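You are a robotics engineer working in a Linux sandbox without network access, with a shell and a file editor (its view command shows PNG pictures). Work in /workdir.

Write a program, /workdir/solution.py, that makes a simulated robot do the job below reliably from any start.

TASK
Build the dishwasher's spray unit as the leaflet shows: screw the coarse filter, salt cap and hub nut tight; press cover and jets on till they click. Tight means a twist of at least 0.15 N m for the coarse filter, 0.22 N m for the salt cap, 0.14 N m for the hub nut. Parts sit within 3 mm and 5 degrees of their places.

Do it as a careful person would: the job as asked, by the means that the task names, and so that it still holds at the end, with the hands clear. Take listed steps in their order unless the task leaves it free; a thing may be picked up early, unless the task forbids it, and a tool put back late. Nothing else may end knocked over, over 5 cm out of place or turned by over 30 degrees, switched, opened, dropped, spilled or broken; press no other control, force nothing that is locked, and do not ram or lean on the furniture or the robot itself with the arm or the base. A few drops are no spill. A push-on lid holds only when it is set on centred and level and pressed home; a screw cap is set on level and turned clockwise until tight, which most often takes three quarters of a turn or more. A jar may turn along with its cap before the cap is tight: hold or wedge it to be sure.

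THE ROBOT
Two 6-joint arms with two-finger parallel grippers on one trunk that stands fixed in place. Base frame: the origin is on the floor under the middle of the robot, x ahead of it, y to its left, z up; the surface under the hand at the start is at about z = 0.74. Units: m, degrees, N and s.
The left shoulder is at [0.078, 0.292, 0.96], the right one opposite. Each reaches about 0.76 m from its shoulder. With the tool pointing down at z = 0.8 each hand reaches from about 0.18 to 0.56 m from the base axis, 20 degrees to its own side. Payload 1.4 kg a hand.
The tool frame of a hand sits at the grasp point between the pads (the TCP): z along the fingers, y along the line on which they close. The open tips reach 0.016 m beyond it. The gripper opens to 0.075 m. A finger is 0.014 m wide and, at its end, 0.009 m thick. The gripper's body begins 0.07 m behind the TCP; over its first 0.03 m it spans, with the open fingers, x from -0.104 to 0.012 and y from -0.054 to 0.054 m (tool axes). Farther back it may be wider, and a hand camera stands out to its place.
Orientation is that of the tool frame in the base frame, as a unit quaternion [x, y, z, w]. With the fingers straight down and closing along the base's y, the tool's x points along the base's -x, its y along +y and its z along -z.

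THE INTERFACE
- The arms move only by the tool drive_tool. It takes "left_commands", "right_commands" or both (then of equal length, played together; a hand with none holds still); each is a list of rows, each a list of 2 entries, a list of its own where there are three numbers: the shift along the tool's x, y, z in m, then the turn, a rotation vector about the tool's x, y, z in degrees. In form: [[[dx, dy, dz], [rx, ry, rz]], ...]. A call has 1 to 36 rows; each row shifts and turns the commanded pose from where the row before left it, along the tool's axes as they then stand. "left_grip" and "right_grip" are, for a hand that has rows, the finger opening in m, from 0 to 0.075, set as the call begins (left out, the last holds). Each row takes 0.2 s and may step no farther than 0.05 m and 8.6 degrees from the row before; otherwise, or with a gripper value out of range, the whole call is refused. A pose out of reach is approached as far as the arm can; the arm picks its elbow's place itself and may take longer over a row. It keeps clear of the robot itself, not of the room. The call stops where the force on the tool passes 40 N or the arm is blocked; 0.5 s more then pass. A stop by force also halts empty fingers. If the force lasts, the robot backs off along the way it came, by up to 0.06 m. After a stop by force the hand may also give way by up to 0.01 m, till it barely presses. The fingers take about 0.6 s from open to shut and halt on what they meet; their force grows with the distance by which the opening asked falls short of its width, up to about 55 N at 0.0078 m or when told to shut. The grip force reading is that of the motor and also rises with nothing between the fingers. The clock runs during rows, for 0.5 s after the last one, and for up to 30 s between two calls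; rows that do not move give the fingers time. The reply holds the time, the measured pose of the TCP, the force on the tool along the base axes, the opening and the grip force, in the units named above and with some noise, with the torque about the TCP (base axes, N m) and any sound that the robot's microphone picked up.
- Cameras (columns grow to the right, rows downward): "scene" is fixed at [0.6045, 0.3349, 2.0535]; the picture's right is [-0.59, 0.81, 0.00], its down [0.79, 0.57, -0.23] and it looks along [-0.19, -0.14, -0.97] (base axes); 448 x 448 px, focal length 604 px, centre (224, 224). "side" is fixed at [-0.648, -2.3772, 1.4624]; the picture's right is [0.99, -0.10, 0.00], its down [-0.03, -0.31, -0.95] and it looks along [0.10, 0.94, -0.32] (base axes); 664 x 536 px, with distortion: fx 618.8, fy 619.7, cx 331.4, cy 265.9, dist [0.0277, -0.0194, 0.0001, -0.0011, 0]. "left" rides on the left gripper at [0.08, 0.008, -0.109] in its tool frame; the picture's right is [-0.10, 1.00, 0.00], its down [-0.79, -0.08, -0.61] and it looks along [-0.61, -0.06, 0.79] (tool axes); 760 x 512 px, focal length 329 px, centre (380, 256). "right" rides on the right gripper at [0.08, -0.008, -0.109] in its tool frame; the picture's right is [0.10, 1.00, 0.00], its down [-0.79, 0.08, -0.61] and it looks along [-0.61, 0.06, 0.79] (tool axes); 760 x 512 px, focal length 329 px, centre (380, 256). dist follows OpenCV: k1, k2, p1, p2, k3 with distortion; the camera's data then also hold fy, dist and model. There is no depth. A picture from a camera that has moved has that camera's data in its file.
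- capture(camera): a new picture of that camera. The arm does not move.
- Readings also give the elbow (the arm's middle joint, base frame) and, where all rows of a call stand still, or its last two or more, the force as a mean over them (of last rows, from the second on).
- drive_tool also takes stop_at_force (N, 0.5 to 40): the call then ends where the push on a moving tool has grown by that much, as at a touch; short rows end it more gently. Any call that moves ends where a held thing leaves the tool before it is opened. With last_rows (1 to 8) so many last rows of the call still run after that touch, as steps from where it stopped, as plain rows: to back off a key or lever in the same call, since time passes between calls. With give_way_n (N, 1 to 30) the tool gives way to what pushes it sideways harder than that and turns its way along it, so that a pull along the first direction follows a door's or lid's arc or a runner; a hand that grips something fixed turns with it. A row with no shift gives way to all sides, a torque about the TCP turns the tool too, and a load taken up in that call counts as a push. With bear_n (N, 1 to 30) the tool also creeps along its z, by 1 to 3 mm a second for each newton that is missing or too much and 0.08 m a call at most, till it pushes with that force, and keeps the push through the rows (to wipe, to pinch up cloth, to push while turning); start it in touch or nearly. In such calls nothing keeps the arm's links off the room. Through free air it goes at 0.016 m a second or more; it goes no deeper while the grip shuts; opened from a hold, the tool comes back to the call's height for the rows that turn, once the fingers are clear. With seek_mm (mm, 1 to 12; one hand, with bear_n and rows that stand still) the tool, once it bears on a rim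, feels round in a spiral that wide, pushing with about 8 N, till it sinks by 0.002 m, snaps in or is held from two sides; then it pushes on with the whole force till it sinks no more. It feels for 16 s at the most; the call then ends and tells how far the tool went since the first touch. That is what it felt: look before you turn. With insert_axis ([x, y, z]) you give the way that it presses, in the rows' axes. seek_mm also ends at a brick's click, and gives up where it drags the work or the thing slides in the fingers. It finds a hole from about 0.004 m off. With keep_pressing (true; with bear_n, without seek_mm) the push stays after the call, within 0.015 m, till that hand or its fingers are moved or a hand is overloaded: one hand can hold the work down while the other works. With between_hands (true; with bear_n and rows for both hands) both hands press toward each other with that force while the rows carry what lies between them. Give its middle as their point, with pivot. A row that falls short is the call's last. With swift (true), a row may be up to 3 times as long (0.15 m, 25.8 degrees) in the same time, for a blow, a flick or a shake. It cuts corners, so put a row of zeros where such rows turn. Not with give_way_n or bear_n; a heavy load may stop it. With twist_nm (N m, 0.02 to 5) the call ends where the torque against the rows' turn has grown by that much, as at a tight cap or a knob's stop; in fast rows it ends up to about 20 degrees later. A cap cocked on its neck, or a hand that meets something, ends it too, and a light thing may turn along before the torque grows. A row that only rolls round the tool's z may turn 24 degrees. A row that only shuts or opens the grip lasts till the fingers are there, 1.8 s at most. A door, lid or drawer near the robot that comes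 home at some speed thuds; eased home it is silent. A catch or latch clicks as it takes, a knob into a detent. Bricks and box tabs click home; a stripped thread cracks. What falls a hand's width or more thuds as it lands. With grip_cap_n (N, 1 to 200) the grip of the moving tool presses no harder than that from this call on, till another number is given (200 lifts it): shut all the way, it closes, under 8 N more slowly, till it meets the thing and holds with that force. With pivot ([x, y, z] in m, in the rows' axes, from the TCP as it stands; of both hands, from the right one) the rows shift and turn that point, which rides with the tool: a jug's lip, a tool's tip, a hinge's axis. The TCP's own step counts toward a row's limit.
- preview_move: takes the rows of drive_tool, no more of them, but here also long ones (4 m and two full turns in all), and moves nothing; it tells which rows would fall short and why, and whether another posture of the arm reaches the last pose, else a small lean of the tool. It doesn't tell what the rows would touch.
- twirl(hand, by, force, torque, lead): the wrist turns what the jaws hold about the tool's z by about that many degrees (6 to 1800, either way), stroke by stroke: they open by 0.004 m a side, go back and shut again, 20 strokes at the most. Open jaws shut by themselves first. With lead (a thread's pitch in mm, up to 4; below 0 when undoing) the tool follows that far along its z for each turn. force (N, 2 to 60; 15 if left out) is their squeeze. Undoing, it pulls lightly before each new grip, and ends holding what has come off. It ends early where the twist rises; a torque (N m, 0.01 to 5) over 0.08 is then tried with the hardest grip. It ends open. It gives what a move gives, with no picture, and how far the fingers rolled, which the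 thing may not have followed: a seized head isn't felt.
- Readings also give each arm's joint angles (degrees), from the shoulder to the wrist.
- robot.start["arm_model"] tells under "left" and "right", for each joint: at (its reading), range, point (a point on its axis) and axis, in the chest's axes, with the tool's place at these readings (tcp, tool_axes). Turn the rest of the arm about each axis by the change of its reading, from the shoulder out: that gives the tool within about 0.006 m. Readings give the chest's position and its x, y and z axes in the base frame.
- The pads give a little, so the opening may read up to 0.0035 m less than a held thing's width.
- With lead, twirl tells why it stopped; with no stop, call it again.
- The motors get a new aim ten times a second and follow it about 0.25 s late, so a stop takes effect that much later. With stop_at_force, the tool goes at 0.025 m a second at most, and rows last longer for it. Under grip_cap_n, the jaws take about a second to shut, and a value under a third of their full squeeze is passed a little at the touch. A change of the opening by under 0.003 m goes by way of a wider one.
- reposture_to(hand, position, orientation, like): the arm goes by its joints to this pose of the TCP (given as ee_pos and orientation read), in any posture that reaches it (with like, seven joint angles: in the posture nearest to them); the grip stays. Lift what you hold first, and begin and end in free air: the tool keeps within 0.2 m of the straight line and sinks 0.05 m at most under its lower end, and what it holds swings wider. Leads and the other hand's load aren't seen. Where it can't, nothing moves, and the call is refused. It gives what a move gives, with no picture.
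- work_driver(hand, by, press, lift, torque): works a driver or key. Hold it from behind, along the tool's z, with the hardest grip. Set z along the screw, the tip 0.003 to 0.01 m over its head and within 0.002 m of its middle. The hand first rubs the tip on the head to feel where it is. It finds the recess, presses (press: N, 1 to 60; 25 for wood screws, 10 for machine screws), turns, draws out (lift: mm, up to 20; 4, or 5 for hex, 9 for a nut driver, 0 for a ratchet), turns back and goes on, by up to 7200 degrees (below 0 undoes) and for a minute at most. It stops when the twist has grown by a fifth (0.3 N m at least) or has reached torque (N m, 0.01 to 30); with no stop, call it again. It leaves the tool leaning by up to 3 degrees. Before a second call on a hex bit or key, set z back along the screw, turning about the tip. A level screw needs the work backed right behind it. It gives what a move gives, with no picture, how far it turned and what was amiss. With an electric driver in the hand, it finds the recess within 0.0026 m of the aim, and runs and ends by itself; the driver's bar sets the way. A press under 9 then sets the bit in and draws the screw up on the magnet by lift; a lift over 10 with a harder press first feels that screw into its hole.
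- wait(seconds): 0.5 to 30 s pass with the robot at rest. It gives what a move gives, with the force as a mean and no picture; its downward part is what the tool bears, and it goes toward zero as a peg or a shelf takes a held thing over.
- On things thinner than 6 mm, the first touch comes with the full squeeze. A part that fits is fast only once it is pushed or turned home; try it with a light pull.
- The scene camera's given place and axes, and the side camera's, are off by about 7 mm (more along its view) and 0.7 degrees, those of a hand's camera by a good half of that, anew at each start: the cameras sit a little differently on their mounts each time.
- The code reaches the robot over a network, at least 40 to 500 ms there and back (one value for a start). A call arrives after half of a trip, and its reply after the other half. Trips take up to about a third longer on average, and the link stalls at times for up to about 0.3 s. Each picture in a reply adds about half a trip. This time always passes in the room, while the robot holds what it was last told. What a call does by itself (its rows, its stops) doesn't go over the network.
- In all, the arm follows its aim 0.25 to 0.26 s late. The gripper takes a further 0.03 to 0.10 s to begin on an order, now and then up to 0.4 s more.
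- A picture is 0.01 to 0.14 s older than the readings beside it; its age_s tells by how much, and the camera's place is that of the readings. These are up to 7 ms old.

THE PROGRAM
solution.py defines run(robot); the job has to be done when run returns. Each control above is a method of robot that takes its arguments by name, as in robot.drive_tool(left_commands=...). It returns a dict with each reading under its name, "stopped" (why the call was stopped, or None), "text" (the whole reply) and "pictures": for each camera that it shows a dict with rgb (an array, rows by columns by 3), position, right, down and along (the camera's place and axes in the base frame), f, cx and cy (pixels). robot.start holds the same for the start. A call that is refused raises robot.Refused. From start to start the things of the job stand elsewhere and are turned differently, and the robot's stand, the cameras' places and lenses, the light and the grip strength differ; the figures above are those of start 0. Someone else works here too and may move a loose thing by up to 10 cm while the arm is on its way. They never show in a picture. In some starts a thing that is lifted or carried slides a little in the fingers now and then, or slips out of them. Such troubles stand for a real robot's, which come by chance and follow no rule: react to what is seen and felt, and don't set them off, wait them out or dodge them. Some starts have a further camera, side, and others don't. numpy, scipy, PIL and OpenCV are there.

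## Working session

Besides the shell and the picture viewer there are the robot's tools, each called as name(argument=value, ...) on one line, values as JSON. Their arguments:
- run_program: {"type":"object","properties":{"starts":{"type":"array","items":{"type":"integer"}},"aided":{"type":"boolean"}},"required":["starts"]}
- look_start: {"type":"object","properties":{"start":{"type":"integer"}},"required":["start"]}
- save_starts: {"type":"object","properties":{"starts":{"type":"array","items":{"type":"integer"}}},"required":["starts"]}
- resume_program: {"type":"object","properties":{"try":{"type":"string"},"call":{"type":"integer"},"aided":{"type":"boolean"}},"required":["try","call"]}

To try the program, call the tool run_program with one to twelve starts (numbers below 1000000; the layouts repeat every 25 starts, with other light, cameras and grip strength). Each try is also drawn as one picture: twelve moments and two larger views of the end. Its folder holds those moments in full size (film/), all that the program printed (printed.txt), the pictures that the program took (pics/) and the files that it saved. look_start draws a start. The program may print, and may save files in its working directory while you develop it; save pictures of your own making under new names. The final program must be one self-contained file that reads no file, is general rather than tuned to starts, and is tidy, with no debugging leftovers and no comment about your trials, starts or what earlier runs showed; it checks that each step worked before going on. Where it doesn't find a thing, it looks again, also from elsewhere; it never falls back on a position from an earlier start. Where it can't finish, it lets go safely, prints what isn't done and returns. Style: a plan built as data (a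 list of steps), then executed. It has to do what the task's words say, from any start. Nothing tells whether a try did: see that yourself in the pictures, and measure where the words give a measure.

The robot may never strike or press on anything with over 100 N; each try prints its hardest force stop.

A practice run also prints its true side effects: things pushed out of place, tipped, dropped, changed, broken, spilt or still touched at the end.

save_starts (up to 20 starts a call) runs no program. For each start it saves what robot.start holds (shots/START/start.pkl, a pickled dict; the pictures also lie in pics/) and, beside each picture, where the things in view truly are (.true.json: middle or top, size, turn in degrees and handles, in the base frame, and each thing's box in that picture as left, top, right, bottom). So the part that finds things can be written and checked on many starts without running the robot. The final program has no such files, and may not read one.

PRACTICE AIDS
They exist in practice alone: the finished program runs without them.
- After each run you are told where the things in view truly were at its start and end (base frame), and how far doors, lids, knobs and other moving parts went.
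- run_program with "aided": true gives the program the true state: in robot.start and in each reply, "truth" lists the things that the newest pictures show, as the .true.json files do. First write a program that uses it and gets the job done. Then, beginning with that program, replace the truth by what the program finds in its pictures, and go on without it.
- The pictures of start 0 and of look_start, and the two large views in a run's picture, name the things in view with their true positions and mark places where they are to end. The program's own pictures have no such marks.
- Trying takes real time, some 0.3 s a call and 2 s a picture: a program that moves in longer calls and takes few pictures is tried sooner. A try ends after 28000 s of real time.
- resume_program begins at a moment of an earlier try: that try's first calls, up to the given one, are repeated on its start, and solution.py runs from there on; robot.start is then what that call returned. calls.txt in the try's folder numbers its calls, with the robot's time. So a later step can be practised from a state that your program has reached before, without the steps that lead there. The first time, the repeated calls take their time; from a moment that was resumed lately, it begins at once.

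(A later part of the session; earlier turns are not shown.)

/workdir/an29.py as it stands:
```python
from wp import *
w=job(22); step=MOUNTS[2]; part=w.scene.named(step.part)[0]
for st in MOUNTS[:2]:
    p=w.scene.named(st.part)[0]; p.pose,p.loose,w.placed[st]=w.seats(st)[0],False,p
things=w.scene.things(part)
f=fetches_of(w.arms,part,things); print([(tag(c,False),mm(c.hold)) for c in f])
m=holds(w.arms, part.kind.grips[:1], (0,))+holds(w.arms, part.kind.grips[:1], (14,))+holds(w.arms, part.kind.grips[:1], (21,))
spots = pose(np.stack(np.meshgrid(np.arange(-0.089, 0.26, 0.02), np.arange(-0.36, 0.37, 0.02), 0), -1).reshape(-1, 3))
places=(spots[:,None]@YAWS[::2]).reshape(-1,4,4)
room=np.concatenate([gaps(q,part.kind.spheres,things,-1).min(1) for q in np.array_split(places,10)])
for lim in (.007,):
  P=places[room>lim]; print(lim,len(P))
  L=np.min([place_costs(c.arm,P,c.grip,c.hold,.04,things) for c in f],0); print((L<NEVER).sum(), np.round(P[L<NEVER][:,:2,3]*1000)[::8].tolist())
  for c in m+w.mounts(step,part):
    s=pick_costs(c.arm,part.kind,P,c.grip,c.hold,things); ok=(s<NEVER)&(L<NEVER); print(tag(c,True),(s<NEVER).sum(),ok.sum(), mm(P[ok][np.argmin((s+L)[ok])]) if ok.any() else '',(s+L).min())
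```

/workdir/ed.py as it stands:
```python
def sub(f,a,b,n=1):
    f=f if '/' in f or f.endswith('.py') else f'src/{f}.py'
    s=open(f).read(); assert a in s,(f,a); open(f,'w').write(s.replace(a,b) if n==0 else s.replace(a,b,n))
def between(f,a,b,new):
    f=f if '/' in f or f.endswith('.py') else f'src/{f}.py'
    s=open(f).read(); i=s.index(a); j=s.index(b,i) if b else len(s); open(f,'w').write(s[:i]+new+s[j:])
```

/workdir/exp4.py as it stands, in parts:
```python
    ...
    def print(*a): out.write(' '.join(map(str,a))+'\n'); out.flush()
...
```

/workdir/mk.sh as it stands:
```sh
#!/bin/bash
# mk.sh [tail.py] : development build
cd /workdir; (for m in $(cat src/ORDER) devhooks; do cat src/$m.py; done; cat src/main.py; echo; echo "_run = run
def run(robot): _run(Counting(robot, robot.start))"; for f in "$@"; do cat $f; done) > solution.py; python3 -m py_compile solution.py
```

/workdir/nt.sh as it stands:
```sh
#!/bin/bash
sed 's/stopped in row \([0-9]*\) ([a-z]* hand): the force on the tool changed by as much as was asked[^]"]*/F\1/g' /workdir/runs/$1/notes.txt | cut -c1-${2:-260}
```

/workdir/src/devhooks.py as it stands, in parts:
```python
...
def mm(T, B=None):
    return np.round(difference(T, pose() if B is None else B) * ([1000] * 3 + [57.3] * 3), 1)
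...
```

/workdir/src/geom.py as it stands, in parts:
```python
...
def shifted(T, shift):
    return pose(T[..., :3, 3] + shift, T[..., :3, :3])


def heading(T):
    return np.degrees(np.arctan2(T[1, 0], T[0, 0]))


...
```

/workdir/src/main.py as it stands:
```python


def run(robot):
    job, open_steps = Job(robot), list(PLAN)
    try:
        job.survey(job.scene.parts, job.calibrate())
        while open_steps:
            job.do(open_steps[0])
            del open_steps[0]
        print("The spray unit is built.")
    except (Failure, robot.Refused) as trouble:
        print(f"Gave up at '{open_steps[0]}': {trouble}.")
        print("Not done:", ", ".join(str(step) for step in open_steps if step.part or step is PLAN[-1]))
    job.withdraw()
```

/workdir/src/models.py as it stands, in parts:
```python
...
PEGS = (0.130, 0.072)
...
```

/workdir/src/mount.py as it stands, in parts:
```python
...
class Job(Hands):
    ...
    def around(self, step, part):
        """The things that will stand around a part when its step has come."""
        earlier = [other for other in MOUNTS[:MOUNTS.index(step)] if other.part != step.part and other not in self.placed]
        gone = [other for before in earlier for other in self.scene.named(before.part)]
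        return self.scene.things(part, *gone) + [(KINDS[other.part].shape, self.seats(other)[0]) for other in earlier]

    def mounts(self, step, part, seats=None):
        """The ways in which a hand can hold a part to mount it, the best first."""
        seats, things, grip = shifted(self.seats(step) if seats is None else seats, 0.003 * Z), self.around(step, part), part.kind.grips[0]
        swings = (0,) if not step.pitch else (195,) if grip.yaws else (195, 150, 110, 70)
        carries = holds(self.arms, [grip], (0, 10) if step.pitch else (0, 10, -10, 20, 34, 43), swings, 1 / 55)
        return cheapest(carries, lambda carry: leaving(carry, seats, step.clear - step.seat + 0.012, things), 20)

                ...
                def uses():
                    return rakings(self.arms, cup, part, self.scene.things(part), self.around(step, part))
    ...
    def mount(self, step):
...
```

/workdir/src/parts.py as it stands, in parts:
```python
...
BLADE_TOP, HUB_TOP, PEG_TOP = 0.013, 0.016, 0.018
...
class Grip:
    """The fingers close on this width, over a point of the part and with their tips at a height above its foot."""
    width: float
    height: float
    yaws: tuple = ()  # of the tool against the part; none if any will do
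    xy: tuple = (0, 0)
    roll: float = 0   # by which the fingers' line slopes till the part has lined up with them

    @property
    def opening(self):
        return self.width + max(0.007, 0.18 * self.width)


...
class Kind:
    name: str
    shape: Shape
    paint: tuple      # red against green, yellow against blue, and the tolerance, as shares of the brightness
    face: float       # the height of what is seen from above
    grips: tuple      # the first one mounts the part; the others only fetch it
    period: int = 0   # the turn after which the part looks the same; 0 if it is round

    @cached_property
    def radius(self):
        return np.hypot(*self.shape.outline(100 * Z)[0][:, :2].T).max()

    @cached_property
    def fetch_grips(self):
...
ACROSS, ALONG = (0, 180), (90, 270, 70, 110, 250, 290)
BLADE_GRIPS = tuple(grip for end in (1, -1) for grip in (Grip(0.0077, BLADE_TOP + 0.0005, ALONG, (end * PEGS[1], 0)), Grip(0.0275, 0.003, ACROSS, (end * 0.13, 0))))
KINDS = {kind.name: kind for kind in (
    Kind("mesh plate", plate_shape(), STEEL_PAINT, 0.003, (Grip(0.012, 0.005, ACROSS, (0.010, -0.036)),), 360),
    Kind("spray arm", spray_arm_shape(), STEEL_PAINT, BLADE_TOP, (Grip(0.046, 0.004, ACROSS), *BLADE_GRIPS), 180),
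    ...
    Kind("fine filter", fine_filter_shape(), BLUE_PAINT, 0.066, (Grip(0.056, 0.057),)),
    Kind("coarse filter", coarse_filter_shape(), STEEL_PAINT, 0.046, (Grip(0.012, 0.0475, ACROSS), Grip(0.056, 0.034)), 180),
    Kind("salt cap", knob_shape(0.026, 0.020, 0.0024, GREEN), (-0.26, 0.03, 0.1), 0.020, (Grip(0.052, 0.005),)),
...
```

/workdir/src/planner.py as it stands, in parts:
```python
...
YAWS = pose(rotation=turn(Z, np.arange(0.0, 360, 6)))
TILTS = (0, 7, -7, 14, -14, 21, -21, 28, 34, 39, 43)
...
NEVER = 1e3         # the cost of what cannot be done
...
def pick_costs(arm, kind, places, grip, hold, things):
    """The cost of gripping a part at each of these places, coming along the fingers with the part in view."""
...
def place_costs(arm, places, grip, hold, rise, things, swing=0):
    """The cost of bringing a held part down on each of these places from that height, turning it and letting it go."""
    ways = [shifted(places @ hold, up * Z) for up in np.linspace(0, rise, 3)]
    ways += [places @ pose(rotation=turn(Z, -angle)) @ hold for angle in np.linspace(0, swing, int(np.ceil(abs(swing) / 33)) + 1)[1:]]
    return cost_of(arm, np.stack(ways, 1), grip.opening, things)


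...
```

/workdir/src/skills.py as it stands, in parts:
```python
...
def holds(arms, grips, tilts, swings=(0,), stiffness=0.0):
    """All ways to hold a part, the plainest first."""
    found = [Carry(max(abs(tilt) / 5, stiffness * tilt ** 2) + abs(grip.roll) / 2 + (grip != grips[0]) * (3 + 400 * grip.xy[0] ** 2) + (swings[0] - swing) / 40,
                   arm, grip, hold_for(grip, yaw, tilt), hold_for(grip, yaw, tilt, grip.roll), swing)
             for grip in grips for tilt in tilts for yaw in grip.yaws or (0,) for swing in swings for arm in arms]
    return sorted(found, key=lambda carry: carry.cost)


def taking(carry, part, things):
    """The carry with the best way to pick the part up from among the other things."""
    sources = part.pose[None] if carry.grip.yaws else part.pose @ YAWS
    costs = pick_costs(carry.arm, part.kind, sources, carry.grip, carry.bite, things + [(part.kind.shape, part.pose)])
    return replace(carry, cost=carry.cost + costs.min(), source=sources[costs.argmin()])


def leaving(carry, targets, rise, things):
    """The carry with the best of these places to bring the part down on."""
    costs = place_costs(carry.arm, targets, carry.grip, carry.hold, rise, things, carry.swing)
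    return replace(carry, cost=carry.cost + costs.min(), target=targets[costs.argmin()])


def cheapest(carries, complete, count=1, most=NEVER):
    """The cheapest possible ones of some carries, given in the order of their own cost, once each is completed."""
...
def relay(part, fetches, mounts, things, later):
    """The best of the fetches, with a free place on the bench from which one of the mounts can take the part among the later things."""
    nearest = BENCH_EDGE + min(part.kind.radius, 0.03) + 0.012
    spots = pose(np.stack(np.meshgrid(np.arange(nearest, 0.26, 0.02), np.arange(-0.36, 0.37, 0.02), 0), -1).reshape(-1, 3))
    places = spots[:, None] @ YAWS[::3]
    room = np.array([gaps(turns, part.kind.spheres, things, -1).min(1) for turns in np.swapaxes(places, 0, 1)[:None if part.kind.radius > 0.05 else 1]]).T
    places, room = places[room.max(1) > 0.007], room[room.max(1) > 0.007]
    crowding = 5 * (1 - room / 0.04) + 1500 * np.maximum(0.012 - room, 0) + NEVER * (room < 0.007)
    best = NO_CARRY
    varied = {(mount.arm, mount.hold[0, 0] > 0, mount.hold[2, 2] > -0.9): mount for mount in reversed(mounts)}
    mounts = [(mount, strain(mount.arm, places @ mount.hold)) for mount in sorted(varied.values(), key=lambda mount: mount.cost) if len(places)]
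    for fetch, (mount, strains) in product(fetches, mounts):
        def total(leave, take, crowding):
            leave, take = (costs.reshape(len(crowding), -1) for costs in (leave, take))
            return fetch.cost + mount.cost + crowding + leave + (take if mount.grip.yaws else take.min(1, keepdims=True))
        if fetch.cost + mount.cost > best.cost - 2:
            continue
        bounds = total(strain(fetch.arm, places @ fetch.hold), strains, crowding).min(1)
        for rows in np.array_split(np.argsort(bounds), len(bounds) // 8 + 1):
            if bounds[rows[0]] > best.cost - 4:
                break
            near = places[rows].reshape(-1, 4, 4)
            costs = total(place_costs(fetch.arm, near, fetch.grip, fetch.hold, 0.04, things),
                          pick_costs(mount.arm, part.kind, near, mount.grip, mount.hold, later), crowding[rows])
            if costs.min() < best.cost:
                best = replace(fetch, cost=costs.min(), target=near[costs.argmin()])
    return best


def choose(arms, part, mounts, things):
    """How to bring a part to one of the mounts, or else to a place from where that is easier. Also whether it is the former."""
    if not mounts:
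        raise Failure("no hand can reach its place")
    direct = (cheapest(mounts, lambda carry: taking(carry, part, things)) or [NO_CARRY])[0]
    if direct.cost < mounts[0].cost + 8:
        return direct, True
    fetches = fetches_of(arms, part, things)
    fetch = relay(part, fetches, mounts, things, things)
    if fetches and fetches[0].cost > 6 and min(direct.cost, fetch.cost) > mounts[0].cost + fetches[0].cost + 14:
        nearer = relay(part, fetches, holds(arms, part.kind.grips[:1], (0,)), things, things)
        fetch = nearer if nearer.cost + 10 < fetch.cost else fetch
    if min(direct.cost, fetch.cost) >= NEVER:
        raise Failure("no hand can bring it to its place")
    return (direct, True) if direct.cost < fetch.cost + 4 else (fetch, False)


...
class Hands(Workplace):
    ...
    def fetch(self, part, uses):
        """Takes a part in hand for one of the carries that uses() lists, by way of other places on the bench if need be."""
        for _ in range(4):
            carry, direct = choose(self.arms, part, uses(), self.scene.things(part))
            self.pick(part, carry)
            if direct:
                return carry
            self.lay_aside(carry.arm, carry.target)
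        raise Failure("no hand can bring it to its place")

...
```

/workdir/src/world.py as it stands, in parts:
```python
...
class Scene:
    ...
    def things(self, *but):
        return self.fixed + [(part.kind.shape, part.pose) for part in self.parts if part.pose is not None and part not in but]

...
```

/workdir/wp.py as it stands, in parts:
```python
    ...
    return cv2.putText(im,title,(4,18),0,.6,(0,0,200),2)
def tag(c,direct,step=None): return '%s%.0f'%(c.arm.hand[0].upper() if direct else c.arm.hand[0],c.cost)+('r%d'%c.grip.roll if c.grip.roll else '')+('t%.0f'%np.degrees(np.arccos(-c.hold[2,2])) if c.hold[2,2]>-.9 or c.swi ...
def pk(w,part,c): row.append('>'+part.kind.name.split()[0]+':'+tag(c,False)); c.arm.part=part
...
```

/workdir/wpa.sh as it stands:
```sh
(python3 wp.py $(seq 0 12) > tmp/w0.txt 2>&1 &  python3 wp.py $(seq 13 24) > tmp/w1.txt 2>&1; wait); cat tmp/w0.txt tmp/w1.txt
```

```bash
cd /workdir; cat >> an29.py <<'EOF'
print('lengthwise')
g2=Grip(0.038,0.005,(90,270),(0.012,-0.036))
seats=shifted(w.seats(step),.003*Z); th=w.around(step,part)
m2=cheapest(holds(w.arms,[g2],(0,10,-10,20,34,43),(0,),1/55),lambda c:leaving(c,seats,step.clear-step.seat+.012,th),20)
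f2=cheapest(holds(w.arms,[g2],TILTS),lambda c:taking(c,part,things),20)
print([(tag(c,True),mm(c.hold)) for c in m2],[(tag(c,True),mm(c.hold)) for c in f2])
L2=np.min([place_costs(c.arm,P,c.grip,c.hold,.04,things) for c in f2]+[L],0)
for c in m2:
    s=pick_costs(c.arm,part.kind,P,c.grip,c.hold,things); ok=(s<NEVER)&(L2<NEVER); print(tag(c,True),(s<NEVER).sum(),ok.sum(), mm(P[ok][np.argmin((s+L2)[ok])]) if ok.any() else '',(s+L2).min())
print('left reach with any hold')
L3=np.min([place_costs(c.arm,P,c.grip,c.hold,.04,things) for c in holds(w.arms[:1],[g2,part.kind.grips[0]],TILTS)],0)
for c in w.mounts(step,part)+m2:
    s=pick_costs(c.arm,part.kind,P,c.grip,c.hold,things); ok=(s<NEVER)&(L3<NEVER); print(tag(c,True),(s<NEVER).sum(),ok.sum(), mm(P[ok][np.argmin((s+L3)[ok])]) if ok.any() else '',(s+L3).min())
EOF
python3 an29.py | sed -n '/lengthwise/,$p'
```

```text
lengthwise
[('R0', array([ 12. , -36. ,  21. , 127.3, 127.3,   0. ])), ('R2', array([  12. ,  -37.9,   22. , -122.1, -122.1,  -10.7])), ('R3', array([ 12. , -34.1,  22. , 122.1, 122.1, -10.7])), ('R8', array([ 12. , -32.2,  22.4, 116.4, 116.4, -20.5])), ('L21t34', array([  12. ,  -42.2,   22.2, -107.9,  107.9,   33. ])), ('R22t34', array([  12. ,  -42.2,   22.2, -107.9,  107.9,   33. ])), ('L34t43', array([  12. ,  -43.5,   21.5, -102.2,  102.2,   40.2])), ('R34t43', array([  12. ,  -43.5,   21.5, -102.2,  102.2,   40.2]))] []
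R0 0 0  1000.1616893598128
R2 1 0  1000.1616893598128
R3 0 0  1000.1616893598128
R8 0 0  1000.1616893598128
L21t34 61 17 [-89. 280.   0.   0.   0. -36.] 0.5782468295976116
R22t34 14 14 [-89. 280.   0.   0.   0. -24.] 0.6089546254271081
L34t43 66 16 [-89. 280.   0.   0.   0. -36.] 0.5800174751576272
R34t43 21 16 [-89. 300.   0.   0.   0. -24.] 0.5406805454538361
left reach with any hold
R0 1 0  1000.1567859371047
R2 0 0  1000.1567859371047
R7 0 0  1000.1567859371047
R22t34 4 4 [-89. 260.   0.   0.   0. -84.] 1.0482139063475777
R0 0 0  1000.1567859371047
R2 1 0  1000.1567859371047
R3 0 0  1000.1567859371047
R8 0 0  1000.1567859371047
L21t34 61 61 [-69. 280.   0.   0.   0. -72.] 0.33640351562763643
R22t34 14 14 [-89. 280.   0.   0.   0. -24.] 0.6089546254271081
L34t43 66 66 [-29. 280.   0.   0.   0. -72.] 0.3296188124600452
R34t43 21 21 [-89. 280.   0.   0.   0. -36.] 0.5212784613415733
```

```bash
cd /workdir; python3 - <<'EOF'
from ed import *
sub('parts','''    roll: float = 0   # by''','''    mounts: bool = True   # False if it only serves to fetch the part
    roll: float = 0   # by''')
sub('parts','''    yaws: tuple = ()  # of the tool against the part; none if any will do''','''    yaws: tuple = ()      # of the tool against the part; none if any will do''')
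sub('parts','''    roll: float = 0   # by''','''    roll: float = 0       # by''')
sub('parts','    grips: tuple      # the first one mounts the part; the others only fetch it','    grips: tuple      # the plainest first')
sub('parts','''BLADE_GRIPS = tuple(grip for end in (1, -1) for grip in (Grip(0.0077, BLADE_TOP + 0.0005, ALONG, (end * PEGS[1], 0)), Grip(0.0275, 0.003, ACROSS, (end * 0.13, 0))))''','''BLADE_GRIPS = tuple(grip for end in (1, -1) for grip in (
    Grip(0.0077, BLADE_TOP + 0.0005, ALONG, (end * PEGS[1], 0), False), Grip(0.0275, 0.003, ACROSS, (end * 0.13, 0), False)))''')
sub('parts','(Grip(0.012, 0.005, ACROSS, (0.010, -0.036)),), 360)','(Grip(0.012, 0.005, ACROSS, (0.010, -0.036)), Grip(0.038, 0.005, (90, 270), (0.012, -0.036))), 360)')
sub('parts','Grip(0.056, 0.034))','Grip(0.056, 0.034, mounts=False))')
sub('mount','''        seats, things, grip = shifted(self.seats(step) if seats is None else seats, 0.003 * Z), self.around(step, part), part.kind.grips[0]
        swings = (0,) if not step.pitch else (195,) if grip.yaws else (195, 150, 110, 70)
        carries = holds(self.arms, [grip], (0, 10)''','''        seats, things = shifted(self.seats(step) if seats is None else seats, 0.003 * Z), self.around(step, part)
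        swings = (0,) if not step.pitch else (195,) if part.kind.period else (195, 150, 110, 70)
        carries = holds(self.arms, [grip for grip in part.kind.grips if grip.mounts], (0, 10)''')
sub('mount','step.clear - step.seat + 0.012, things), 20)','step.clear - step.seat + 0.012, things), 40)')
sub('skills','varied = {(mount.arm, mount.hold[0, 0] > 0, mount.hold[2, 2] > -0.9): mount','varied = {(mount.arm, round(heading(mount.hold)) % 360, mount.hold[2, 2] > -0.9): mount')
sub('skills','places = spots[:, None] @ YAWS[::3]','places = spots[:, None] @ YAWS[::2 if part.kind.radius > 0.05 else 3]')
sub('wp.py',"+('a' if","+('W' if c.grip.width==.038 else '')+('a' if")
EOF
bash wpa.sh
```

```text
0 32s mesh:L10 [ >fine:l8 RAKE [-93.  42.] [[-106.0, 50.0], [-117.0, 56.0], [-117.0, 191.0], [-73.0, 216.0]]  ] >coarse:l9t28 >salt:r10 salt:L4s150 orange:R10
1 16s [ ] >coarse:l8 salt:R8t10 >white:r8
2 15s [ ] >coarse:r6a >salt:r9 salt:L4s150
3 27s >pump:r10 [ ] >fine:r10t43 >fine:l11t34 >coarse:l17r-7 salt:R7t10 >bearing:r15 >spray:l16t34P >hub:r9 >orange:l13
4 45s >mesh:l13 mesh:L10 [ >fine:r9 >fine:l4 RAKE [-97.  55.] [[-105.0, 68.0], [-111.0, 79.0], [-111.0, 199.0], [-67.0, 224.0]]  >fine:l3 RAKE [-106.  -15.] [[-112.0, -4.0], [-112.0, -4.0], [-112.0, 161.0], [-112.0, 186.0]]  ] coarse:L6t10 salt:R5t10 >white:l13 >white:r11
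5 20s [ >orange:r25 ] >fine:r12 coarse:L7t10 salt:R5t10 >hub:r7
6 26s mesh:L10 [ >fine:l7 RAKE [-101.   55.] [[-112.0, 61.0], [-112.0, 61.0], [-112.0, 196.0], [-69.0, 221.0]]  ] >coarse:r9 salt:R5t10
7 18s drain:R11 pump:L12 [ ] >fine:r17t39 coarse:L6t10 salt:R7t10 >hub:r7 >orange:r7 >white:r14 >white:r13t34
8 23s >pump:r8 [ >white:l12 ] >fine:l10t34 >coarse:r9 salt:L5t10 >bearing:r11 >spray:l14P >hub:r11t28
9 17s [ ] >coarse:r12t34 >salt:r12t28 salt:L4s150 >bearing:r12 >spray:l14t28P orange:L10
10 15s >pump:r14 mesh:L10 [ >fine:l7 RAKE [-127.   39.] [[-112.0, 39.0], [-112.0, 39.0], [-112.0, 204.0], [-68.0, 229.0]]  ] >coarse:r10 salt:R5t10 hub:R6t10
11 18s drain:R11 [ ] >fine:l11t34 >coarse:r13t28 >salt:r14t28 salt:L4s150 >spray:l12P >orange:r10 >white:r9
12 20s drain:R11 >pump:r16t34 mesh:L10 [ ] >coarse:r10t28 >salt:r11t28 salt:L4s150 >spray:l14P >hub:r7 >orange:l12t34 >white:r7
13 25s mesh:L10 [ >white:l12 ] >salt:r7 salt:L4s150 >hub:r7
14 19s pump:L12 [ ] >coarse:l13t39 >salt:r12t34 salt:L4s150 >hub:r7 >orange:r12
15 25s >pump:l15t34 [ ] fine:L12 >coarse:r9a salt:R8s70 >hub:r8 >orange:r9 >white:r7
16 25s >drain:r17t39 >pump:r23r7t39 >pump:r20 [ >salt:l12 ] >fine:l14t43 coarse:L6t10 salt:L5t10 >bearing:r12 >spray:l15t34P >hub:r8
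17 29s mesh:L10 [ ] >fine:l11t34 coarse:L7t10 salt:L4s150 >bearing:r12 >spray:l13P >hub:r7 orange:L11
18 20s mesh:L10 [ >orange:l13 ] >coarse:r8 salt:R5t10 hub:R6t10
19 22s >drain:r6 [ ] >coarse:l12t39 >salt:r12 salt:L4s150 >spray:l14t28P
20 32s pump:R10 mesh:L10 [ >fine:l9t34 RAKE [ 91. -32.] [[104.0, -24.0], [104.0, -24.0], [117.0, -17.0], [130.0, 5.0]]  ] >fine:l10t28 coarse:L7t10 >salt:r12t34 salt:L4s150 >spray:l13P >hub:r7
21 10s [ ] >salt:r11t28 salt:L4s150
22 40s >pump:r12 >mesh:l19t39 >mesh:l12 >mesh:l11 >mesh:l11 FAIL mesh plate[-89. 280.] [ ] >coarse:r11a coarse:R6t10 salt:R5t10 >spray:r24t28P
23 19s mesh:L10 [ ] >fine:r13t34 >coarse:r12t34 salt:R5t10 >spray:l13P hub:R8t10 >orange:r15a >orange:r10t28 >white:r12
24 12s [ ] >salt:l8 salt:L4s150 >hub:r11 >orange:r6
```

```bash
cd /workdir; python3 - <<'EOF'
from ed import *
sub('skills','def choose(arms, part, mounts, things):','def choose(arms, part, mounts, things, fresh):')
sub('skills','if fetches and fetches[0].cost > 6 and min(','if fresh and fetches and fetches[0].cost > 6 and min(')
sub('skills','''        for _ in range(4):
            carry, direct = choose(self.arms, part, uses(), self.scene.things(part))''','''        for moves in range(4):
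            carry, direct = choose(self.arms, part, uses(), self.scene.things(part), not moves)''')
EOF
python3 wp.py 22; ./mk.sh
```

```text
22 26s >pump:r12 >mesh:l19t39 mesh:L28t34W [ ] >coarse:r11a coarse:R6t10 salt:R5t10 >spray:r24t28P
```

run_program(starts=[4,10,3,16,22,5,9,21])

```text
start 4: the program ran to its end; ended at 41 s after 17 calls; force stops 0; side effects: none; picture: runs/032_start4/film.png
truly, at the start (base frame, m): drain valve middle [0.26, -0.131, 0.751], turned -138.0 degrees; mesh plate middle [0.285, 0.321, 0.749], turned -16.0 degrees; fine filter middle [0.533, -0.076, 0.773], turned -32.0 degrees; salt seal middle [0.285, -0.215, 0.756], turned -93.0 degrees; bearing washer middle [0.281, -0.289, 0.757], turned -93.0 degrees; spray arm middle [0.457, 0.194, 0.749], turned -82.0 degrees; pump cover middle [0.481, 0.002, 0.748], turned 100.0 degrees; coarse filter middle [0.551, 0.174, 0.768], turned -2.0 degrees; salt cap middle [0.51, -0.178, 0.75], turned 68.0 degrees; hub nut middle [0.45, -0.299, 0.749], turned -78.0 degrees; orange jet middle [0.213, 0.09, 0.748], turned 85.0 degrees; orange jet middle [0.314, -0.148, 0.748], turned 128.0 degrees; white jet middle [0.212, -0.197, 0.746], turned 97.0 degrees; white jet middle [0.204, 0.02, 0.746], turned 69.0 degrees; washer rest middle [0.283, -0.247, 0.747], turned -93.0 degrees; crumb catcher middle [0.26, -0.375, 0.765], turned -90.0 degrees
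truly, at the end (base frame, m): drain valve middle [0.26, -0.131, 0.751], turned -138.0 degrees; mesh plate middle [0.285, 0.321, 0.749], turned -16.0 degrees; fine filter middle [0.533, -0.076, 0.773], turned -32.0 degrees; salt seal middle [0.285, -0.215, 0.756], turned -93.0 degrees; bearing washer middle [0.281, -0.289, 0.757], turned -93.0 degrees; spray arm middle [0.457, 0.194, 0.749], turned -82.0 degrees; pump cover middle [0.481, 0.002, 0.748], turned 100.0 degrees; coarse filter middle [0.551, 0.174, 0.768], turned -2.0 degrees; salt cap middle [0.51, -0.178, 0.75], turned 68.0 degrees; hub nut middle [0.45, -0.299, 0.749], turned -78.0 degrees; orange jet middle [0.314, -0.148, 0.748], turned 128.0 degrees; white jet middle [0.212, -0.197, 0.746], turned 97.0 degrees; white jet middle [0.204, 0.02, 0.746], turned 69.0 degrees; crumb catcher middle [0.26, -0.375, 0.765], turned -90.0 degrees; trap bottom middle [0.26, -0.465, 0.768], turned -78.0 degrees; trap body middle [0.368, -0.425, 0.779], turned 80.0 degrees
Gave up at 'lay drain valve': no free way for the left hand.
Not done: lay drain valve, press pump cover, lay mesh plate, lay fine filter, screw coarse filter, lay salt seal, screw salt cap, lay bearing washer, lay spray arm, screw hub nut, press orange jet, press orange jet, press white jet, press white jet, align spray arm
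The left hand could not withdraw: no free way for the left hand.

start 10: the program ran to its end; ended at 1673 s after 770 calls; force stops 0; side effects: none; picture: runs/032_start10/film.png
truly, at the start (base frame, m): drain valve middle [0.285, -0.239, 0.751], turned -15.0 degrees; mesh plate middle [0.34, 0.334, 0.749], turned 161.0 degrees; fine filter middle [0.441, 0.086, 0.773], turned -139.0 degrees; salt seal middle [0.308, -0.108, 0.756], turned -92.0 degrees; bearing washer middle [0.305, -0.182, 0.757], turned -92.0 degrees; spray arm middle [0.51, 0.322, 0.749], turned -92.0 degrees; pump cover middle [0.194, -0.176, 0.748], turned 90.0 degrees; coarse filter middle [0.498, -0.097, 0.768], turned -112.0 degrees; salt cap middle [0.505, -0.229, 0.75], turned -172.0 degrees; hub nut middle [0.444, -0.305, 0.749], turned 99.0 degrees; orange jet middle [0.225, -0.043, 0.748], turned -107.0 degrees; orange jet middle [0.183, 0.124, 0.748], turned -26.0 degrees; white jet middle [0.379, -0.054, 0.746], turned 158.0 degrees; white jet middle [0.391, -0.206, 0.746], turned 88.0 degrees; crumb catcher middle [0.26, -0.325, 0.765], turned -90.0 degrees; trap body middle [0.368, -0.375, 0.779], turned 80.0 degrees
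truly, at the end (base frame, m): mesh plate middle [0.309, 0.136, 0.824], turned -90.0 degrees; fine filter middle [0.31, 0.18, 0.793], turned -67.0 degrees; salt seal middle [0.309, 0.007, 0.817], turned 39.0 degrees; bearing washer middle [0.31, 0.085, 0.841], turned 20.0 degrees; spray arm middle [0.31, 0.086, 0.853], turned 102.0 degrees; coarse filter middle [0.31, 0.18, 0.814], turned -27.0 degrees; salt cap middle [0.31, 0.007, 0.83], turned -41.0 degrees; hub nut middle [0.31, 0.085, 0.87], turned 29.0 degrees; orange jet middle [0.34, -0.273, 0.748], turned 92.0 degrees; orange jet middle [0.183, 0.124, 0.748], turned -26.0 degrees; white jet middle [0.381, -0.056, 0.746], turned 158.0 degrees; white jet middle [0.391, -0.206, 0.746], turned 88.0 degrees; trap bottom middle [0.26, -0.415, 0.768], turned -78.0 degrees; crumb catcher middle [0.26, -0.325, 0.765], turned -90.0 degrees; trap body middle [0.368, -0.375, 0.779], turned 80.0 degrees; large seal middle [0.485, -0.39, 0.758], turned -90.0 degrees
Gave up at 'press orange jet': no hand can bring it to its place.
Not done: press orange jet, press orange jet, press white jet, press white jet, align spray arm

start 3: the program ran to its end; ended at 1043 s after 537 calls; force stops 1, the hardest at 40 N; side effects: none; picture: runs/032_start3/film.png
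truly, at the start (base frame, m): drain valve middle [0.361, -0.09, 0.751], turned -130.0 degrees; mesh plate middle [0.456, 0.338, 0.749], turned 143.0 degrees; fine filter middle [0.657, -0.059, 0.773], turned 36.0 degrees; salt seal middle [0.529, -0.066, 0.756], turned -91.0 degrees; bearing washer middle [0.527, -0.14, 0.757], turned -91.0 degrees; spray arm middle [0.67, 0.254, 0.749], turned 85.0 degrees; pump cover middle [0.395, -0.237, 0.748], turned 26.0 degrees; coarse filter middle [0.568, 0.049, 0.768], turned 176.0 degrees; salt cap middle [0.49, -0.215, 0.75], turned 132.0 degrees; hub nut middle [0.414, -0.112, 0.749], turned -97.0 degrees; orange jet middle [0.439, -0.045, 0.748], turned -69.0 degrees; orange jet middle [0.576, -0.297, 0.748], turned 156.0 degrees; white jet middle [0.335, 0.065, 0.746], turned -119.0 degrees; trap bottom middle [0.41, -0.415, 0.768], turned -78.0 degrees; crumb catcher middle [0.41, -0.325, 0.765], turned -90.0 degrees; trap body middle [0.518, -0.375, 0.779], turned 80.0 degrees
truly, at the end (base frame, m): drain valve middle [0.424, 0.125, 0.792], turned 81.0 degrees; mesh plate middle [0.46, 0.135, 0.824], turned -90.0 degrees; fine filter middle [0.46, 0.18, 0.793], turned 54.0 degrees; salt seal middle [0.46, 0.007, 0.817], turned -76.0 degrees; bearing washer middle [0.46, 0.086, 0.841], turned -115.0 degrees; spray arm middle [0.372, 0.305, 0.749], turned 12.0 degrees; pump cover middle [0.424, 0.125, 0.803], turned 55.0 degrees; coarse filter middle [0.46, 0.18, 0.814], turned -21.0 degrees; salt cap middle [0.46, 0.007, 0.83], turned -122.0 degrees; hub nut middle [0.414, -0.112, 0.749], turned -97.0 degrees; orange jet middle [0.439, -0.045, 0.748], turned -69.0 degrees; orange jet middle [0.576, -0.297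, 0.748], turned 156.0 degrees; white jet middle [0.335, 0.065, 0.746], turned -119.0 degrees; trap bottom middle [0.41, -0.415, 0.768], turned -78.0 degrees; crumb catcher middle [0.41, -0.325, 0.765], turned -90.0 degrees; trap body middle [0.518, -0.375, 0.779], turned 80.0 degrees
Gave up at 'lay spray arm': no free way for the left hand.
Not done: lay spray arm, screw hub nut, press orange jet, press orange jet, press white jet, press white jet, align spray arm
The left hand could not withdraw: no free way for the left hand.

start 16: the program ran to its end; ended at 564 s after 246 calls; force stops 0; side effects: none; picture: runs/032_start16/film.png
truly, at the start (base frame, m): drain valve middle [0.644, -0.033, 0.751], turned 168.0 degrees; mesh plate middle [0.521, 0.42, 0.749], turned 87.0 degrees; fine filter middle [0.58, -0.102, 0.773], turned -68.0 degrees; salt seal middle [0.491, -0.052, 0.756], turned -97.0 degrees; bearing washer middle [0.482, -0.125, 0.757], turned -97.0 degrees; spray arm middle [0.664, 0.339, 0.749], turned -86.0 degrees; pump cover middle [0.675, -0.09, 0.748], turned 5.0 degrees; coarse filter middle [0.4, -0.071, 0.768], turned 173.0 degrees; salt cap middle [0.581, 0.157, 0.75], turned -69.0 degrees; hub nut middle [0.329, -0.209, 0.749], turned -87.0 degrees; orange jet middle [0.462, -0.181, 0.748], turned 99.0 degrees; orange jet middle [0.348, 0.011, 0.748], turned 107.0 degrees; white jet middle [0.383, -0.194, 0.746], turned -159.0 degrees; white jet middle [0.376, -0.129, 0.746], turned 105.0 degrees; crumb catcher middle [0.41, -0.275, 0.765], turned -90.0 degrees; trap bottom middle [0.41, -0.365, 0.768], turned -78.0 degrees
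truly, at the end (base frame, m): drain valve middle [0.424, 0.175, 0.792], turned -7.0 degrees; mesh plate middle [0.521, 0.42, 0.749], turned 87.0 degrees; fine filter middle [0.58, -0.102, 0.773], turned -68.0 degrees; salt seal middle [0.491, -0.052, 0.756], turned -97.0 degrees; bearing washer middle [0.482, -0.125, 0.757], turned -97.0 degrees; spray arm middle [0.664, 0.339, 0.749], turned -86.0 degrees; pump cover middle [0.675, -0.09, 0.748], turned 5.0 degrees; coarse filter middle [0.4, -0.071, 0.768], turned 173.0 degrees; salt cap middle [0.581, 0.157, 0.75], turned -69.0 degrees; hub nut middle [0.329, -0.209, 0.749], turned -87.0 degrees; orange jet middle [0.462, -0.181, 0.748], turned 99.0 degrees; orange jet middle [0.348, 0.011, 0.748], turned 107.0 degrees; white jet middle [0.383, -0.194, 0.746], turned -159.0 degrees; white jet middle [0.376, -0.129, 0.746], turned 105.0 degrees; trap bottom middle [0.41, -0.365, 0.768], turned -78.0 degrees; crumb catcher middle [0.41, -0.275, 0.765], turned -90.0 degrees
Gave up at 'press pump cover': it is not where it was.
Not done: press pump cover, lay mesh plate, lay fine filter, screw coarse filter, lay salt seal, screw salt cap, lay bearing washer, lay spray arm, screw hub nut, press orange jet, press orange jet, press white jet, press white jet, align spray arm

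start 22: the program ran to its end; ended at 19 s after 9 calls; force stops 0; side effects: none; picture: runs/032_start22/film.png
truly, at the start (base frame, m): drain valve middle [0.398, -0.325, 0.751], turned -132.0 degrees; mesh plate middle [0.638, 0.017, 0.749], turned -41.0 degrees; fine filter middle [0.485, -0.404, 0.773], turned 143.0 degrees; salt seal middle [0.357, -0.376, 0.756], turned -127.0 degrees; bearing washer middle [0.312, -0.435, 0.757], turned -127.0 degrees; spray arm middle [0.72, -0.12, 0.749], turned -131.0 degrees; pump cover middle [0.194, -0.401, 0.748], turned 115.0 degrees; coarse filter middle [0.281, -0.215, 0.768], turned -143.0 degrees; salt cap middle [0.282, -0.518, 0.75], turned 71.0 degrees; hub nut middle [0.348, -0.559, 0.749], turned 110.0 degrees; orange jet middle [0.406, -0.052, 0.748], turned -120.0 degrees; orange jet middle [0.546, -0.28, 0.748], turned 84.0 degrees; white jet middle [0.379, -0.488, 0.746], turned -47.0 degrees; washer rest middle [0.337, -0.401, 0.747], turned -127.0 degrees; leaflet middle [0.702, -0.411, 0.873], turned -135.0 degrees; crumb catcher middle [0.095, -0.414, 0.765], turned -135.0 degrees
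truly, at the end (base frame, m): drain valve middle [0.398, -0.325, 0.751], turned -132.0 degrees; mesh plate middle [0.638, 0.017, 0.749], turned -41.0 degrees; fine filter middle [0.485, -0.404, 0.773], turned 143.0 degrees; salt seal middle [0.357, -0.376, 0.756], turned -127.0 degrees; bearing washer middle [0.312, -0.435, 0.757], turned -127.0 degrees; spray arm middle [0.72, -0.12, 0.749], turned -131.0 degrees; pump cover middle [0.194, -0.401, 0.748], turned 115.0 degrees; coarse filter middle [0.281, -0.215, 0.768], turned -143.0 degrees; salt cap middle [0.282, -0.518, 0.75], turned 71.0 degrees; hub nut middle [0.348, -0.559, 0.749], turned 110.0 degrees; orange jet middle [0.406, -0.052, 0.748], turned -120.0 degrees; white jet middle [0.286, -0.345, 0.746], turned 72.0 degrees; white jet middle [0.379, -0.488, 0.746], turned -47.0 degrees; washer rest middle [0.337, -0.401, 0.747], turned -127.0 degrees; crumb catcher middle [0.095, -0.414, 0.765], turned -135.0 degrees; trap body middle [0.136, -0.525, 0.779], turned 35.0 degrees
Gave up at 'lay drain valve': no free way for the left hand.
Not done: lay drain valve, press pump cover, lay mesh plate, lay fine filter, screw coarse filter, lay salt seal, screw salt cap, lay bearing washer, lay spray arm, screw hub nut, press orange jet, press orange jet, press white jet, press white jet, align spray arm
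The left hand could not withdraw: no free way for the left hand.

start 5: the program ran to its end; ended at 353 s after 154 calls; force stops 0; side effects: none; picture: runs/032_start5/film.png
truly, at the start (base frame, m): drain valve middle [0.331, -0.068, 0.751], turned 39.0 degrees; mesh plate middle [0.351, 0.391, 0.749], turned 98.0 degrees; fine filter middle [0.579, -0.078, 0.773], turned -37.0 degrees; salt seal middle [0.403, -0.072, 0.756], turned -76.0 degrees; bearing washer middle [0.421, -0.144, 0.757], turned -76.0 degrees; spray arm middle [0.538, 0.342, 0.749], turned 83.0 degrees; pump cover middle [0.459, 0.154, 0.748], turned 38.0 degrees; coarse filter middle [0.533, 0.1, 0.768], turned 3.0 degrees; salt cap middle [0.522, -0.226, 0.75], turned -137.0 degrees; hub nut middle [0.326, -0.179, 0.749], turned -78.0 degrees; orange jet middle [0.334, -0.016, 0.748], turned -27.0 degrees; orange jet middle [0.277, 0.182, 0.748], turned -4.0 degrees; white jet middle [0.538, 0.036, 0.746], turned -120.0 degrees; white jet middle [0.43, -0.203, 0.746], turned 49.0 degrees; crumb catcher middle [0.31, -0.275, 0.765], turned -90.0 degrees; washer rest middle [0.41, -0.103, 0.747], turned -76.0 degrees
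truly, at the end (base frame, m): drain valve middle [0.323, 0.175, 0.792], turned -97.0 degrees; mesh plate middle [0.351, 0.391, 0.749], turned 98.0 degrees; fine filter middle [0.579, -0.078, 0.773], turned -37.0 degrees; salt seal middle [0.403, -0.072, 0.756], turned -76.0 degrees; bearing washer middle [0.421, -0.144, 0.757], turned -76.0 degrees; spray arm middle [0.538, 0.342, 0.749], turned 83.0 degrees; pump cover middle [0.458, 0.152, 0.748], turned 38.0 degrees; coarse filter middle [0.533, 0.1, 0.768], turned 3.0 degrees; salt cap middle [0.522, -0.226, 0.75], turned -137.0 degrees; hub nut middle [0.326, -0.179, 0.749], turned -78.0 degrees; orange jet middle [0.334, -0.016, 0.748], turned -27.0 degrees; white jet middle [0.538, 0.036, 0.746], turned -120.0 degrees; white jet middle [0.43, -0.203, 0.746], turned 49.0 degrees; trap bottom middle [0.31, -0.365, 0.768], turned -78.0 degrees; crumb catcher middle [0.31, -0.275, 0.765], turned -90.0 degrees; trap body middle [0.418, -0.325, 0.779], turned 80.0 degrees
Gave up at 'press pump cover': the fingers met something beside it.
Not done: press pump cover, lay mesh plate, lay fine filter, screw coarse filter, lay salt seal, screw salt cap, lay bearing washer, lay spray arm, screw hub nut, press orange jet, press orange jet, press white jet, press white jet, align spray arm

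start 9: the program ran to its end; ended at 1894 s after 964 calls; force stops 0; side effects: none; picture: runs/032_start9/film.png
truly, at the start (base frame, m): drain valve middle [0.322, -0.175, 0.751], turned -37.0 degrees; mesh plate middle [0.423, 0.411, 0.749], turned -148.0 degrees; fine filter middle [0.55, 0.213, 0.773], turned -125.0 degrees; salt seal middle [0.505, -0.093, 0.756], turned -93.0 degrees; bearing washer middle [0.5, -0.167, 0.757], turned -93.0 degrees; spray arm middle [0.633, 0.354, 0.749], turned -89.0 degrees; pump cover middle [0.409, -0.009, 0.748], turned -117.0 degrees; coarse filter middle [0.612, -0.046, 0.768], turned -156.0 degrees; salt cap middle [0.634, -0.179, 0.75], turned -45.0 degrees; hub nut middle [0.363, -0.104, 0.749], turned -6.0 degrees; orange jet middle [0.326, -0.059, 0.748], turned 145.0 degrees; orange jet middle [0.318, 0.192, 0.748], turned -141.0 degrees; white jet middle [0.431, -0.19, 0.746], turned 6.0 degrees; white jet middle [0.331, -0.014, 0.746], turned -88.0 degrees; crumb catcher middle [0.36, -0.275, 0.765], turned -90.0 degrees; trap bottom middle [0.36, -0.365, 0.768], turned -78.0 degrees
truly, at the end (base frame, m): drain valve middle [0.374, 0.175, 0.792], turned -156.0 degrees; mesh plate middle [0.409, 0.185, 0.824], turned -90.0 degrees; fine filter middle [0.409, 0.23, 0.793], turned 121.0 degrees; salt seal middle [0.41, 0.056, 0.817], turned -89.0 degrees; bearing washer middle [0.409, 0.135, 0.841], turned -122.0 degrees; spray arm middle [0.41, 0.135, 0.853], turned -89.0 degrees; pump cover middle [0.374, 0.175, 0.803], turned -45.0 degrees; coarse filter middle [0.41, 0.23, 0.814], turned 165.0 degrees; salt cap middle [0.41, 0.057, 0.83], turned 122.0 degrees; hub nut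 middle [0.41, 0.135, 0.87], turned 68.0 degrees; orange jet middle [0.411, 0.005, 0.865], turned 88.0 degrees; orange jet middle [0.408, 0.265, 0.864], turned 1.0 degrees; white jet middle [0.399, 0.067, 0.862], turned -81.0 degrees; white jet middle [0.409, 0.207, 0.862], turned 1.0 degrees; trap bottom middle [0.36, -0.365, 0.768], turned -78.0 degrees; crumb catcher middle [0.36, -0.275, 0.765], turned -90.0 degrees
The spray unit is built.

start 21: the program ran to its end; ended at 3140 s after 1339 calls; force stops 0; side effects: none; picture: runs/032_start21/film.png
truly, at the start (base frame, m): drain valve middle [0.335, -0.183, 0.751], turned 44.0 degrees; mesh plate middle [0.35, 0.435, 0.749], turned 167.0 degrees; fine filter middle [0.474, 0.291, 0.773], turned 54.0 degrees; salt seal middle [0.45, -0.082, 0.756], turned -97.0 degrees; bearing washer middle [0.442, -0.156, 0.757], turned -97.0 degrees; spray arm middle [0.559, 0.277, 0.749], turned -92.0 degrees; pump cover middle [0.456, 0.14, 0.748], turned 101.0 degrees; coarse filter middle [0.337, -0.047, 0.768], turned -53.0 degrees; salt cap middle [0.603, -0.051, 0.75], turned 144.0 degrees; hub nut middle [0.258, -0.143, 0.749], turned -30.0 degrees; orange jet middle [0.553, 0.082, 0.748], turned -57.0 degrees; orange jet middle [0.435, -0.209, 0.748], turned -157.0 degrees; white jet middle [0.506, 0.018, 0.746], turned 79.0 degrees; white jet middle [0.543, 0.028, 0.746], turned -43.0 degrees; crumb catcher middle [0.31, -0.275, 0.765], turned -90.0 degrees; washer rest middle [0.446, -0.114, 0.747], turned -97.0 degrees
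truly, at the end (base frame, m): drain valve middle [0.324, 0.175, 0.792], turned 45.0 degrees; mesh plate middle [0.36, 0.185, 0.824], turned -90.0 degrees; fine filter middle [0.361, 0.23, 0.793], turned 40.0 degrees; salt seal middle [0.359, 0.057, 0.817], turned 155.0 degrees; bearing washer middle [0.36, 0.136, 0.841], turned 117.0 degrees; spray arm middle [0.36, 0.136, 0.853], turned 100.0 degrees; coarse filter middle [0.36, 0.23, 0.814], turned 166.0 degrees; salt cap middle [0.36, 0.057, 0.83], turned -117.0 degrees; hub nut middle [0.36, 0.135, 0.87], turned 156.0 degrees; orange jet middle [0.382, 0.007, 0.864], turned 133.0 degrees; white jet middle [0.506, 0.018, 0.746], turned 79.0 degrees; white jet middle [0.543, 0.028, 0.746], turned -43.0 degrees; trap bottom middle [0.31, -0.365, 0.768], turned -78.0 degrees; crumb catcher middle [0.31, -0.275, 0.765], turned -90.0 degrees; trap body middle [0.418, -0.325, 0.779], turned 80.0 degrees; large seal middle [0.535, -0.34, 0.758], turned -90.0 degrees
Gave up at 'press orange jet': it is nowhere to be seen.
Not done: press orange jet, press white jet, press white jet, align spray arm
```

```bash
cd /workdir; for s in 4 22; do echo == $s; bash nt.sh 032_start$s | tail -8; done; for s in 10 3 16 5 9 21; do echo == $s; bash nt.sh 032_start$s 200| grep -E "FAIL|STOP"; done
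```

```text
== 4
[2 1s] look left tub 0.00 0 [0. 0. 0. 0. 0. 0.]
[4 6s] look right tub 0.92 248 [-76.2  34.   -5.2  -1.   -0.1  -2.8]
[8 18s] look left tub 0.00 0 [0. 0. 0. 0. 0. 0.]
[11 28s] look left tub 0.93 313 [-20.7  -7.7   0.6  -1.7   1.2   2. ]
[14 35s] look left tub 0.91 258 [ 0.4 -2.5  0.3  0.1 -0.  -0.2]
[17 40s] look left tub 0.89 238 [ 1.6  0.2 -0.3  0.1 -0.4  0.1]
== 22
[3 3s] look left tub 0.00 0 [0. 0. 0. 0. 0. 0.]
[7 11s] look right tub 0.00 0 [0. 0. 0. 0. 0. 0.]
== 10
[86 219s] FAILURE lay drain valve the fingers did not close on it
[90 225s] FAILURE lay drain valve it is not where it was
[671 1450s] FAILURE press orange jet it has not stayed in its place
[757 1634s] FAILURE press orange jet it does not click
[767 1656s] FAILURE press orange jet no hand can bring it to its place
[768 1660s] FAILURE press orange jet no hand can bring it to its place
[769 1665s] FAILURE press orange jet no hand can bring it to its place
[769 1665s] FAILURE press orange jet no hand can bring it to its place
== 3
[209 409s] FAILURE screw coarse filter the fingers did not close on it
[213 419s] FAILURE screw coarse filter it is not where it was
[249 490s] FAILURE screw coarse filter it is not where it was
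[342 672s] FAILURE lay salt seal it does not go into its fit
[381 741s] STOP stopped in row 3 (right hand): the force on the tool passed its limit at 40 N (the readings are from after the stop); the commanded pose is now the measured one
[534 1033s] FAILURE lay spray arm no free way for the left hand
[535 1036s] FAILURE lay spray arm no free way for the left hand
[536 1039s] FAILURE lay spray arm no free way for the left hand
[537 1043s] FAILURE lay spray arm no free way for the left hand
[537 1043s] FAILURE lay spray arm no free way for the left hand
[537 1043s] FAILURE lay spray arm no free way for the left hand
== 16
[82 219s] FAILURE lay drain valve it is not where it was
[155 385s] FAILURE lay drain valve it does not go into its fit
[191 451s] STOP stopped in row 3 (left hand): it sank and bears again, or is held from two sides; the commanded pose is now the measured one
[204 476s] FAILURE press pump cover it is not where it was
[213 493s] FAILURE press pump cover it is not where it was
[221 508s] FAILURE press pump cover it is not where it was
[228 523s] FAILURE press pump cover it is not where it was
[235 538s] FAILURE press pump cover it is not where it was
[244 556s] FAILURE press pump cover it is not where it was
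== 5
[83 212s] STOP stopped in row 3 (left hand): the arm was blocked (hand on something outside); the commanded pose is now the measured one
[85 216s] FAILURE press pump cover the fingers did not close on it
[99 242s] STOP stopped in row 5 (left hand): the arm was blocked (hand on something outside); the commanded pose is now the measured one
[101 246s] FAILURE press pump cover the fingers did not close on it
[112 269s] FAILURE press pump cover the fingers met something beside it
[125 292s] FAILURE press pump cover the fingers met something beside it
[137 316s] FAILURE press pump cover the fingers met something beside it
[149 340s] FAILURE press pump cover the fingers met something beside it
== 9
[529 1029s] FAILURE screw hub nut the fingers did not close on it
[533 1035s] FAILURE screw hub nut it is not where it was
[737 1487s] FAILURE press orange jet its place is not to be seen
[776 1565s] FAILURE press orange jet it does not click
== 21
[555 1188s] FAILURE press orange jet it has not stayed in its place
[682 1512s] STOP stopped in row 3 (right hand): it sank and bears again, or is held from two sides; the commanded pose is now the measured one
[688 1533s] FAILURE press orange jet it does not click
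[901 2043s] FAILURE press orange jet it is nowhere to be seen
[985 2258s] FAILURE press orange jet it is nowhere to be seen
[1072 2477s] FAILURE press orange jet it is nowhere to be seen
[1163 2699s] FAILURE press orange jet it is nowhere to be seen
[1246 2913s] FAILURE press orange jet it is nowhere to be seen
[1336 3133s] FAILURE press orange jet it is nowhere to be seen
```

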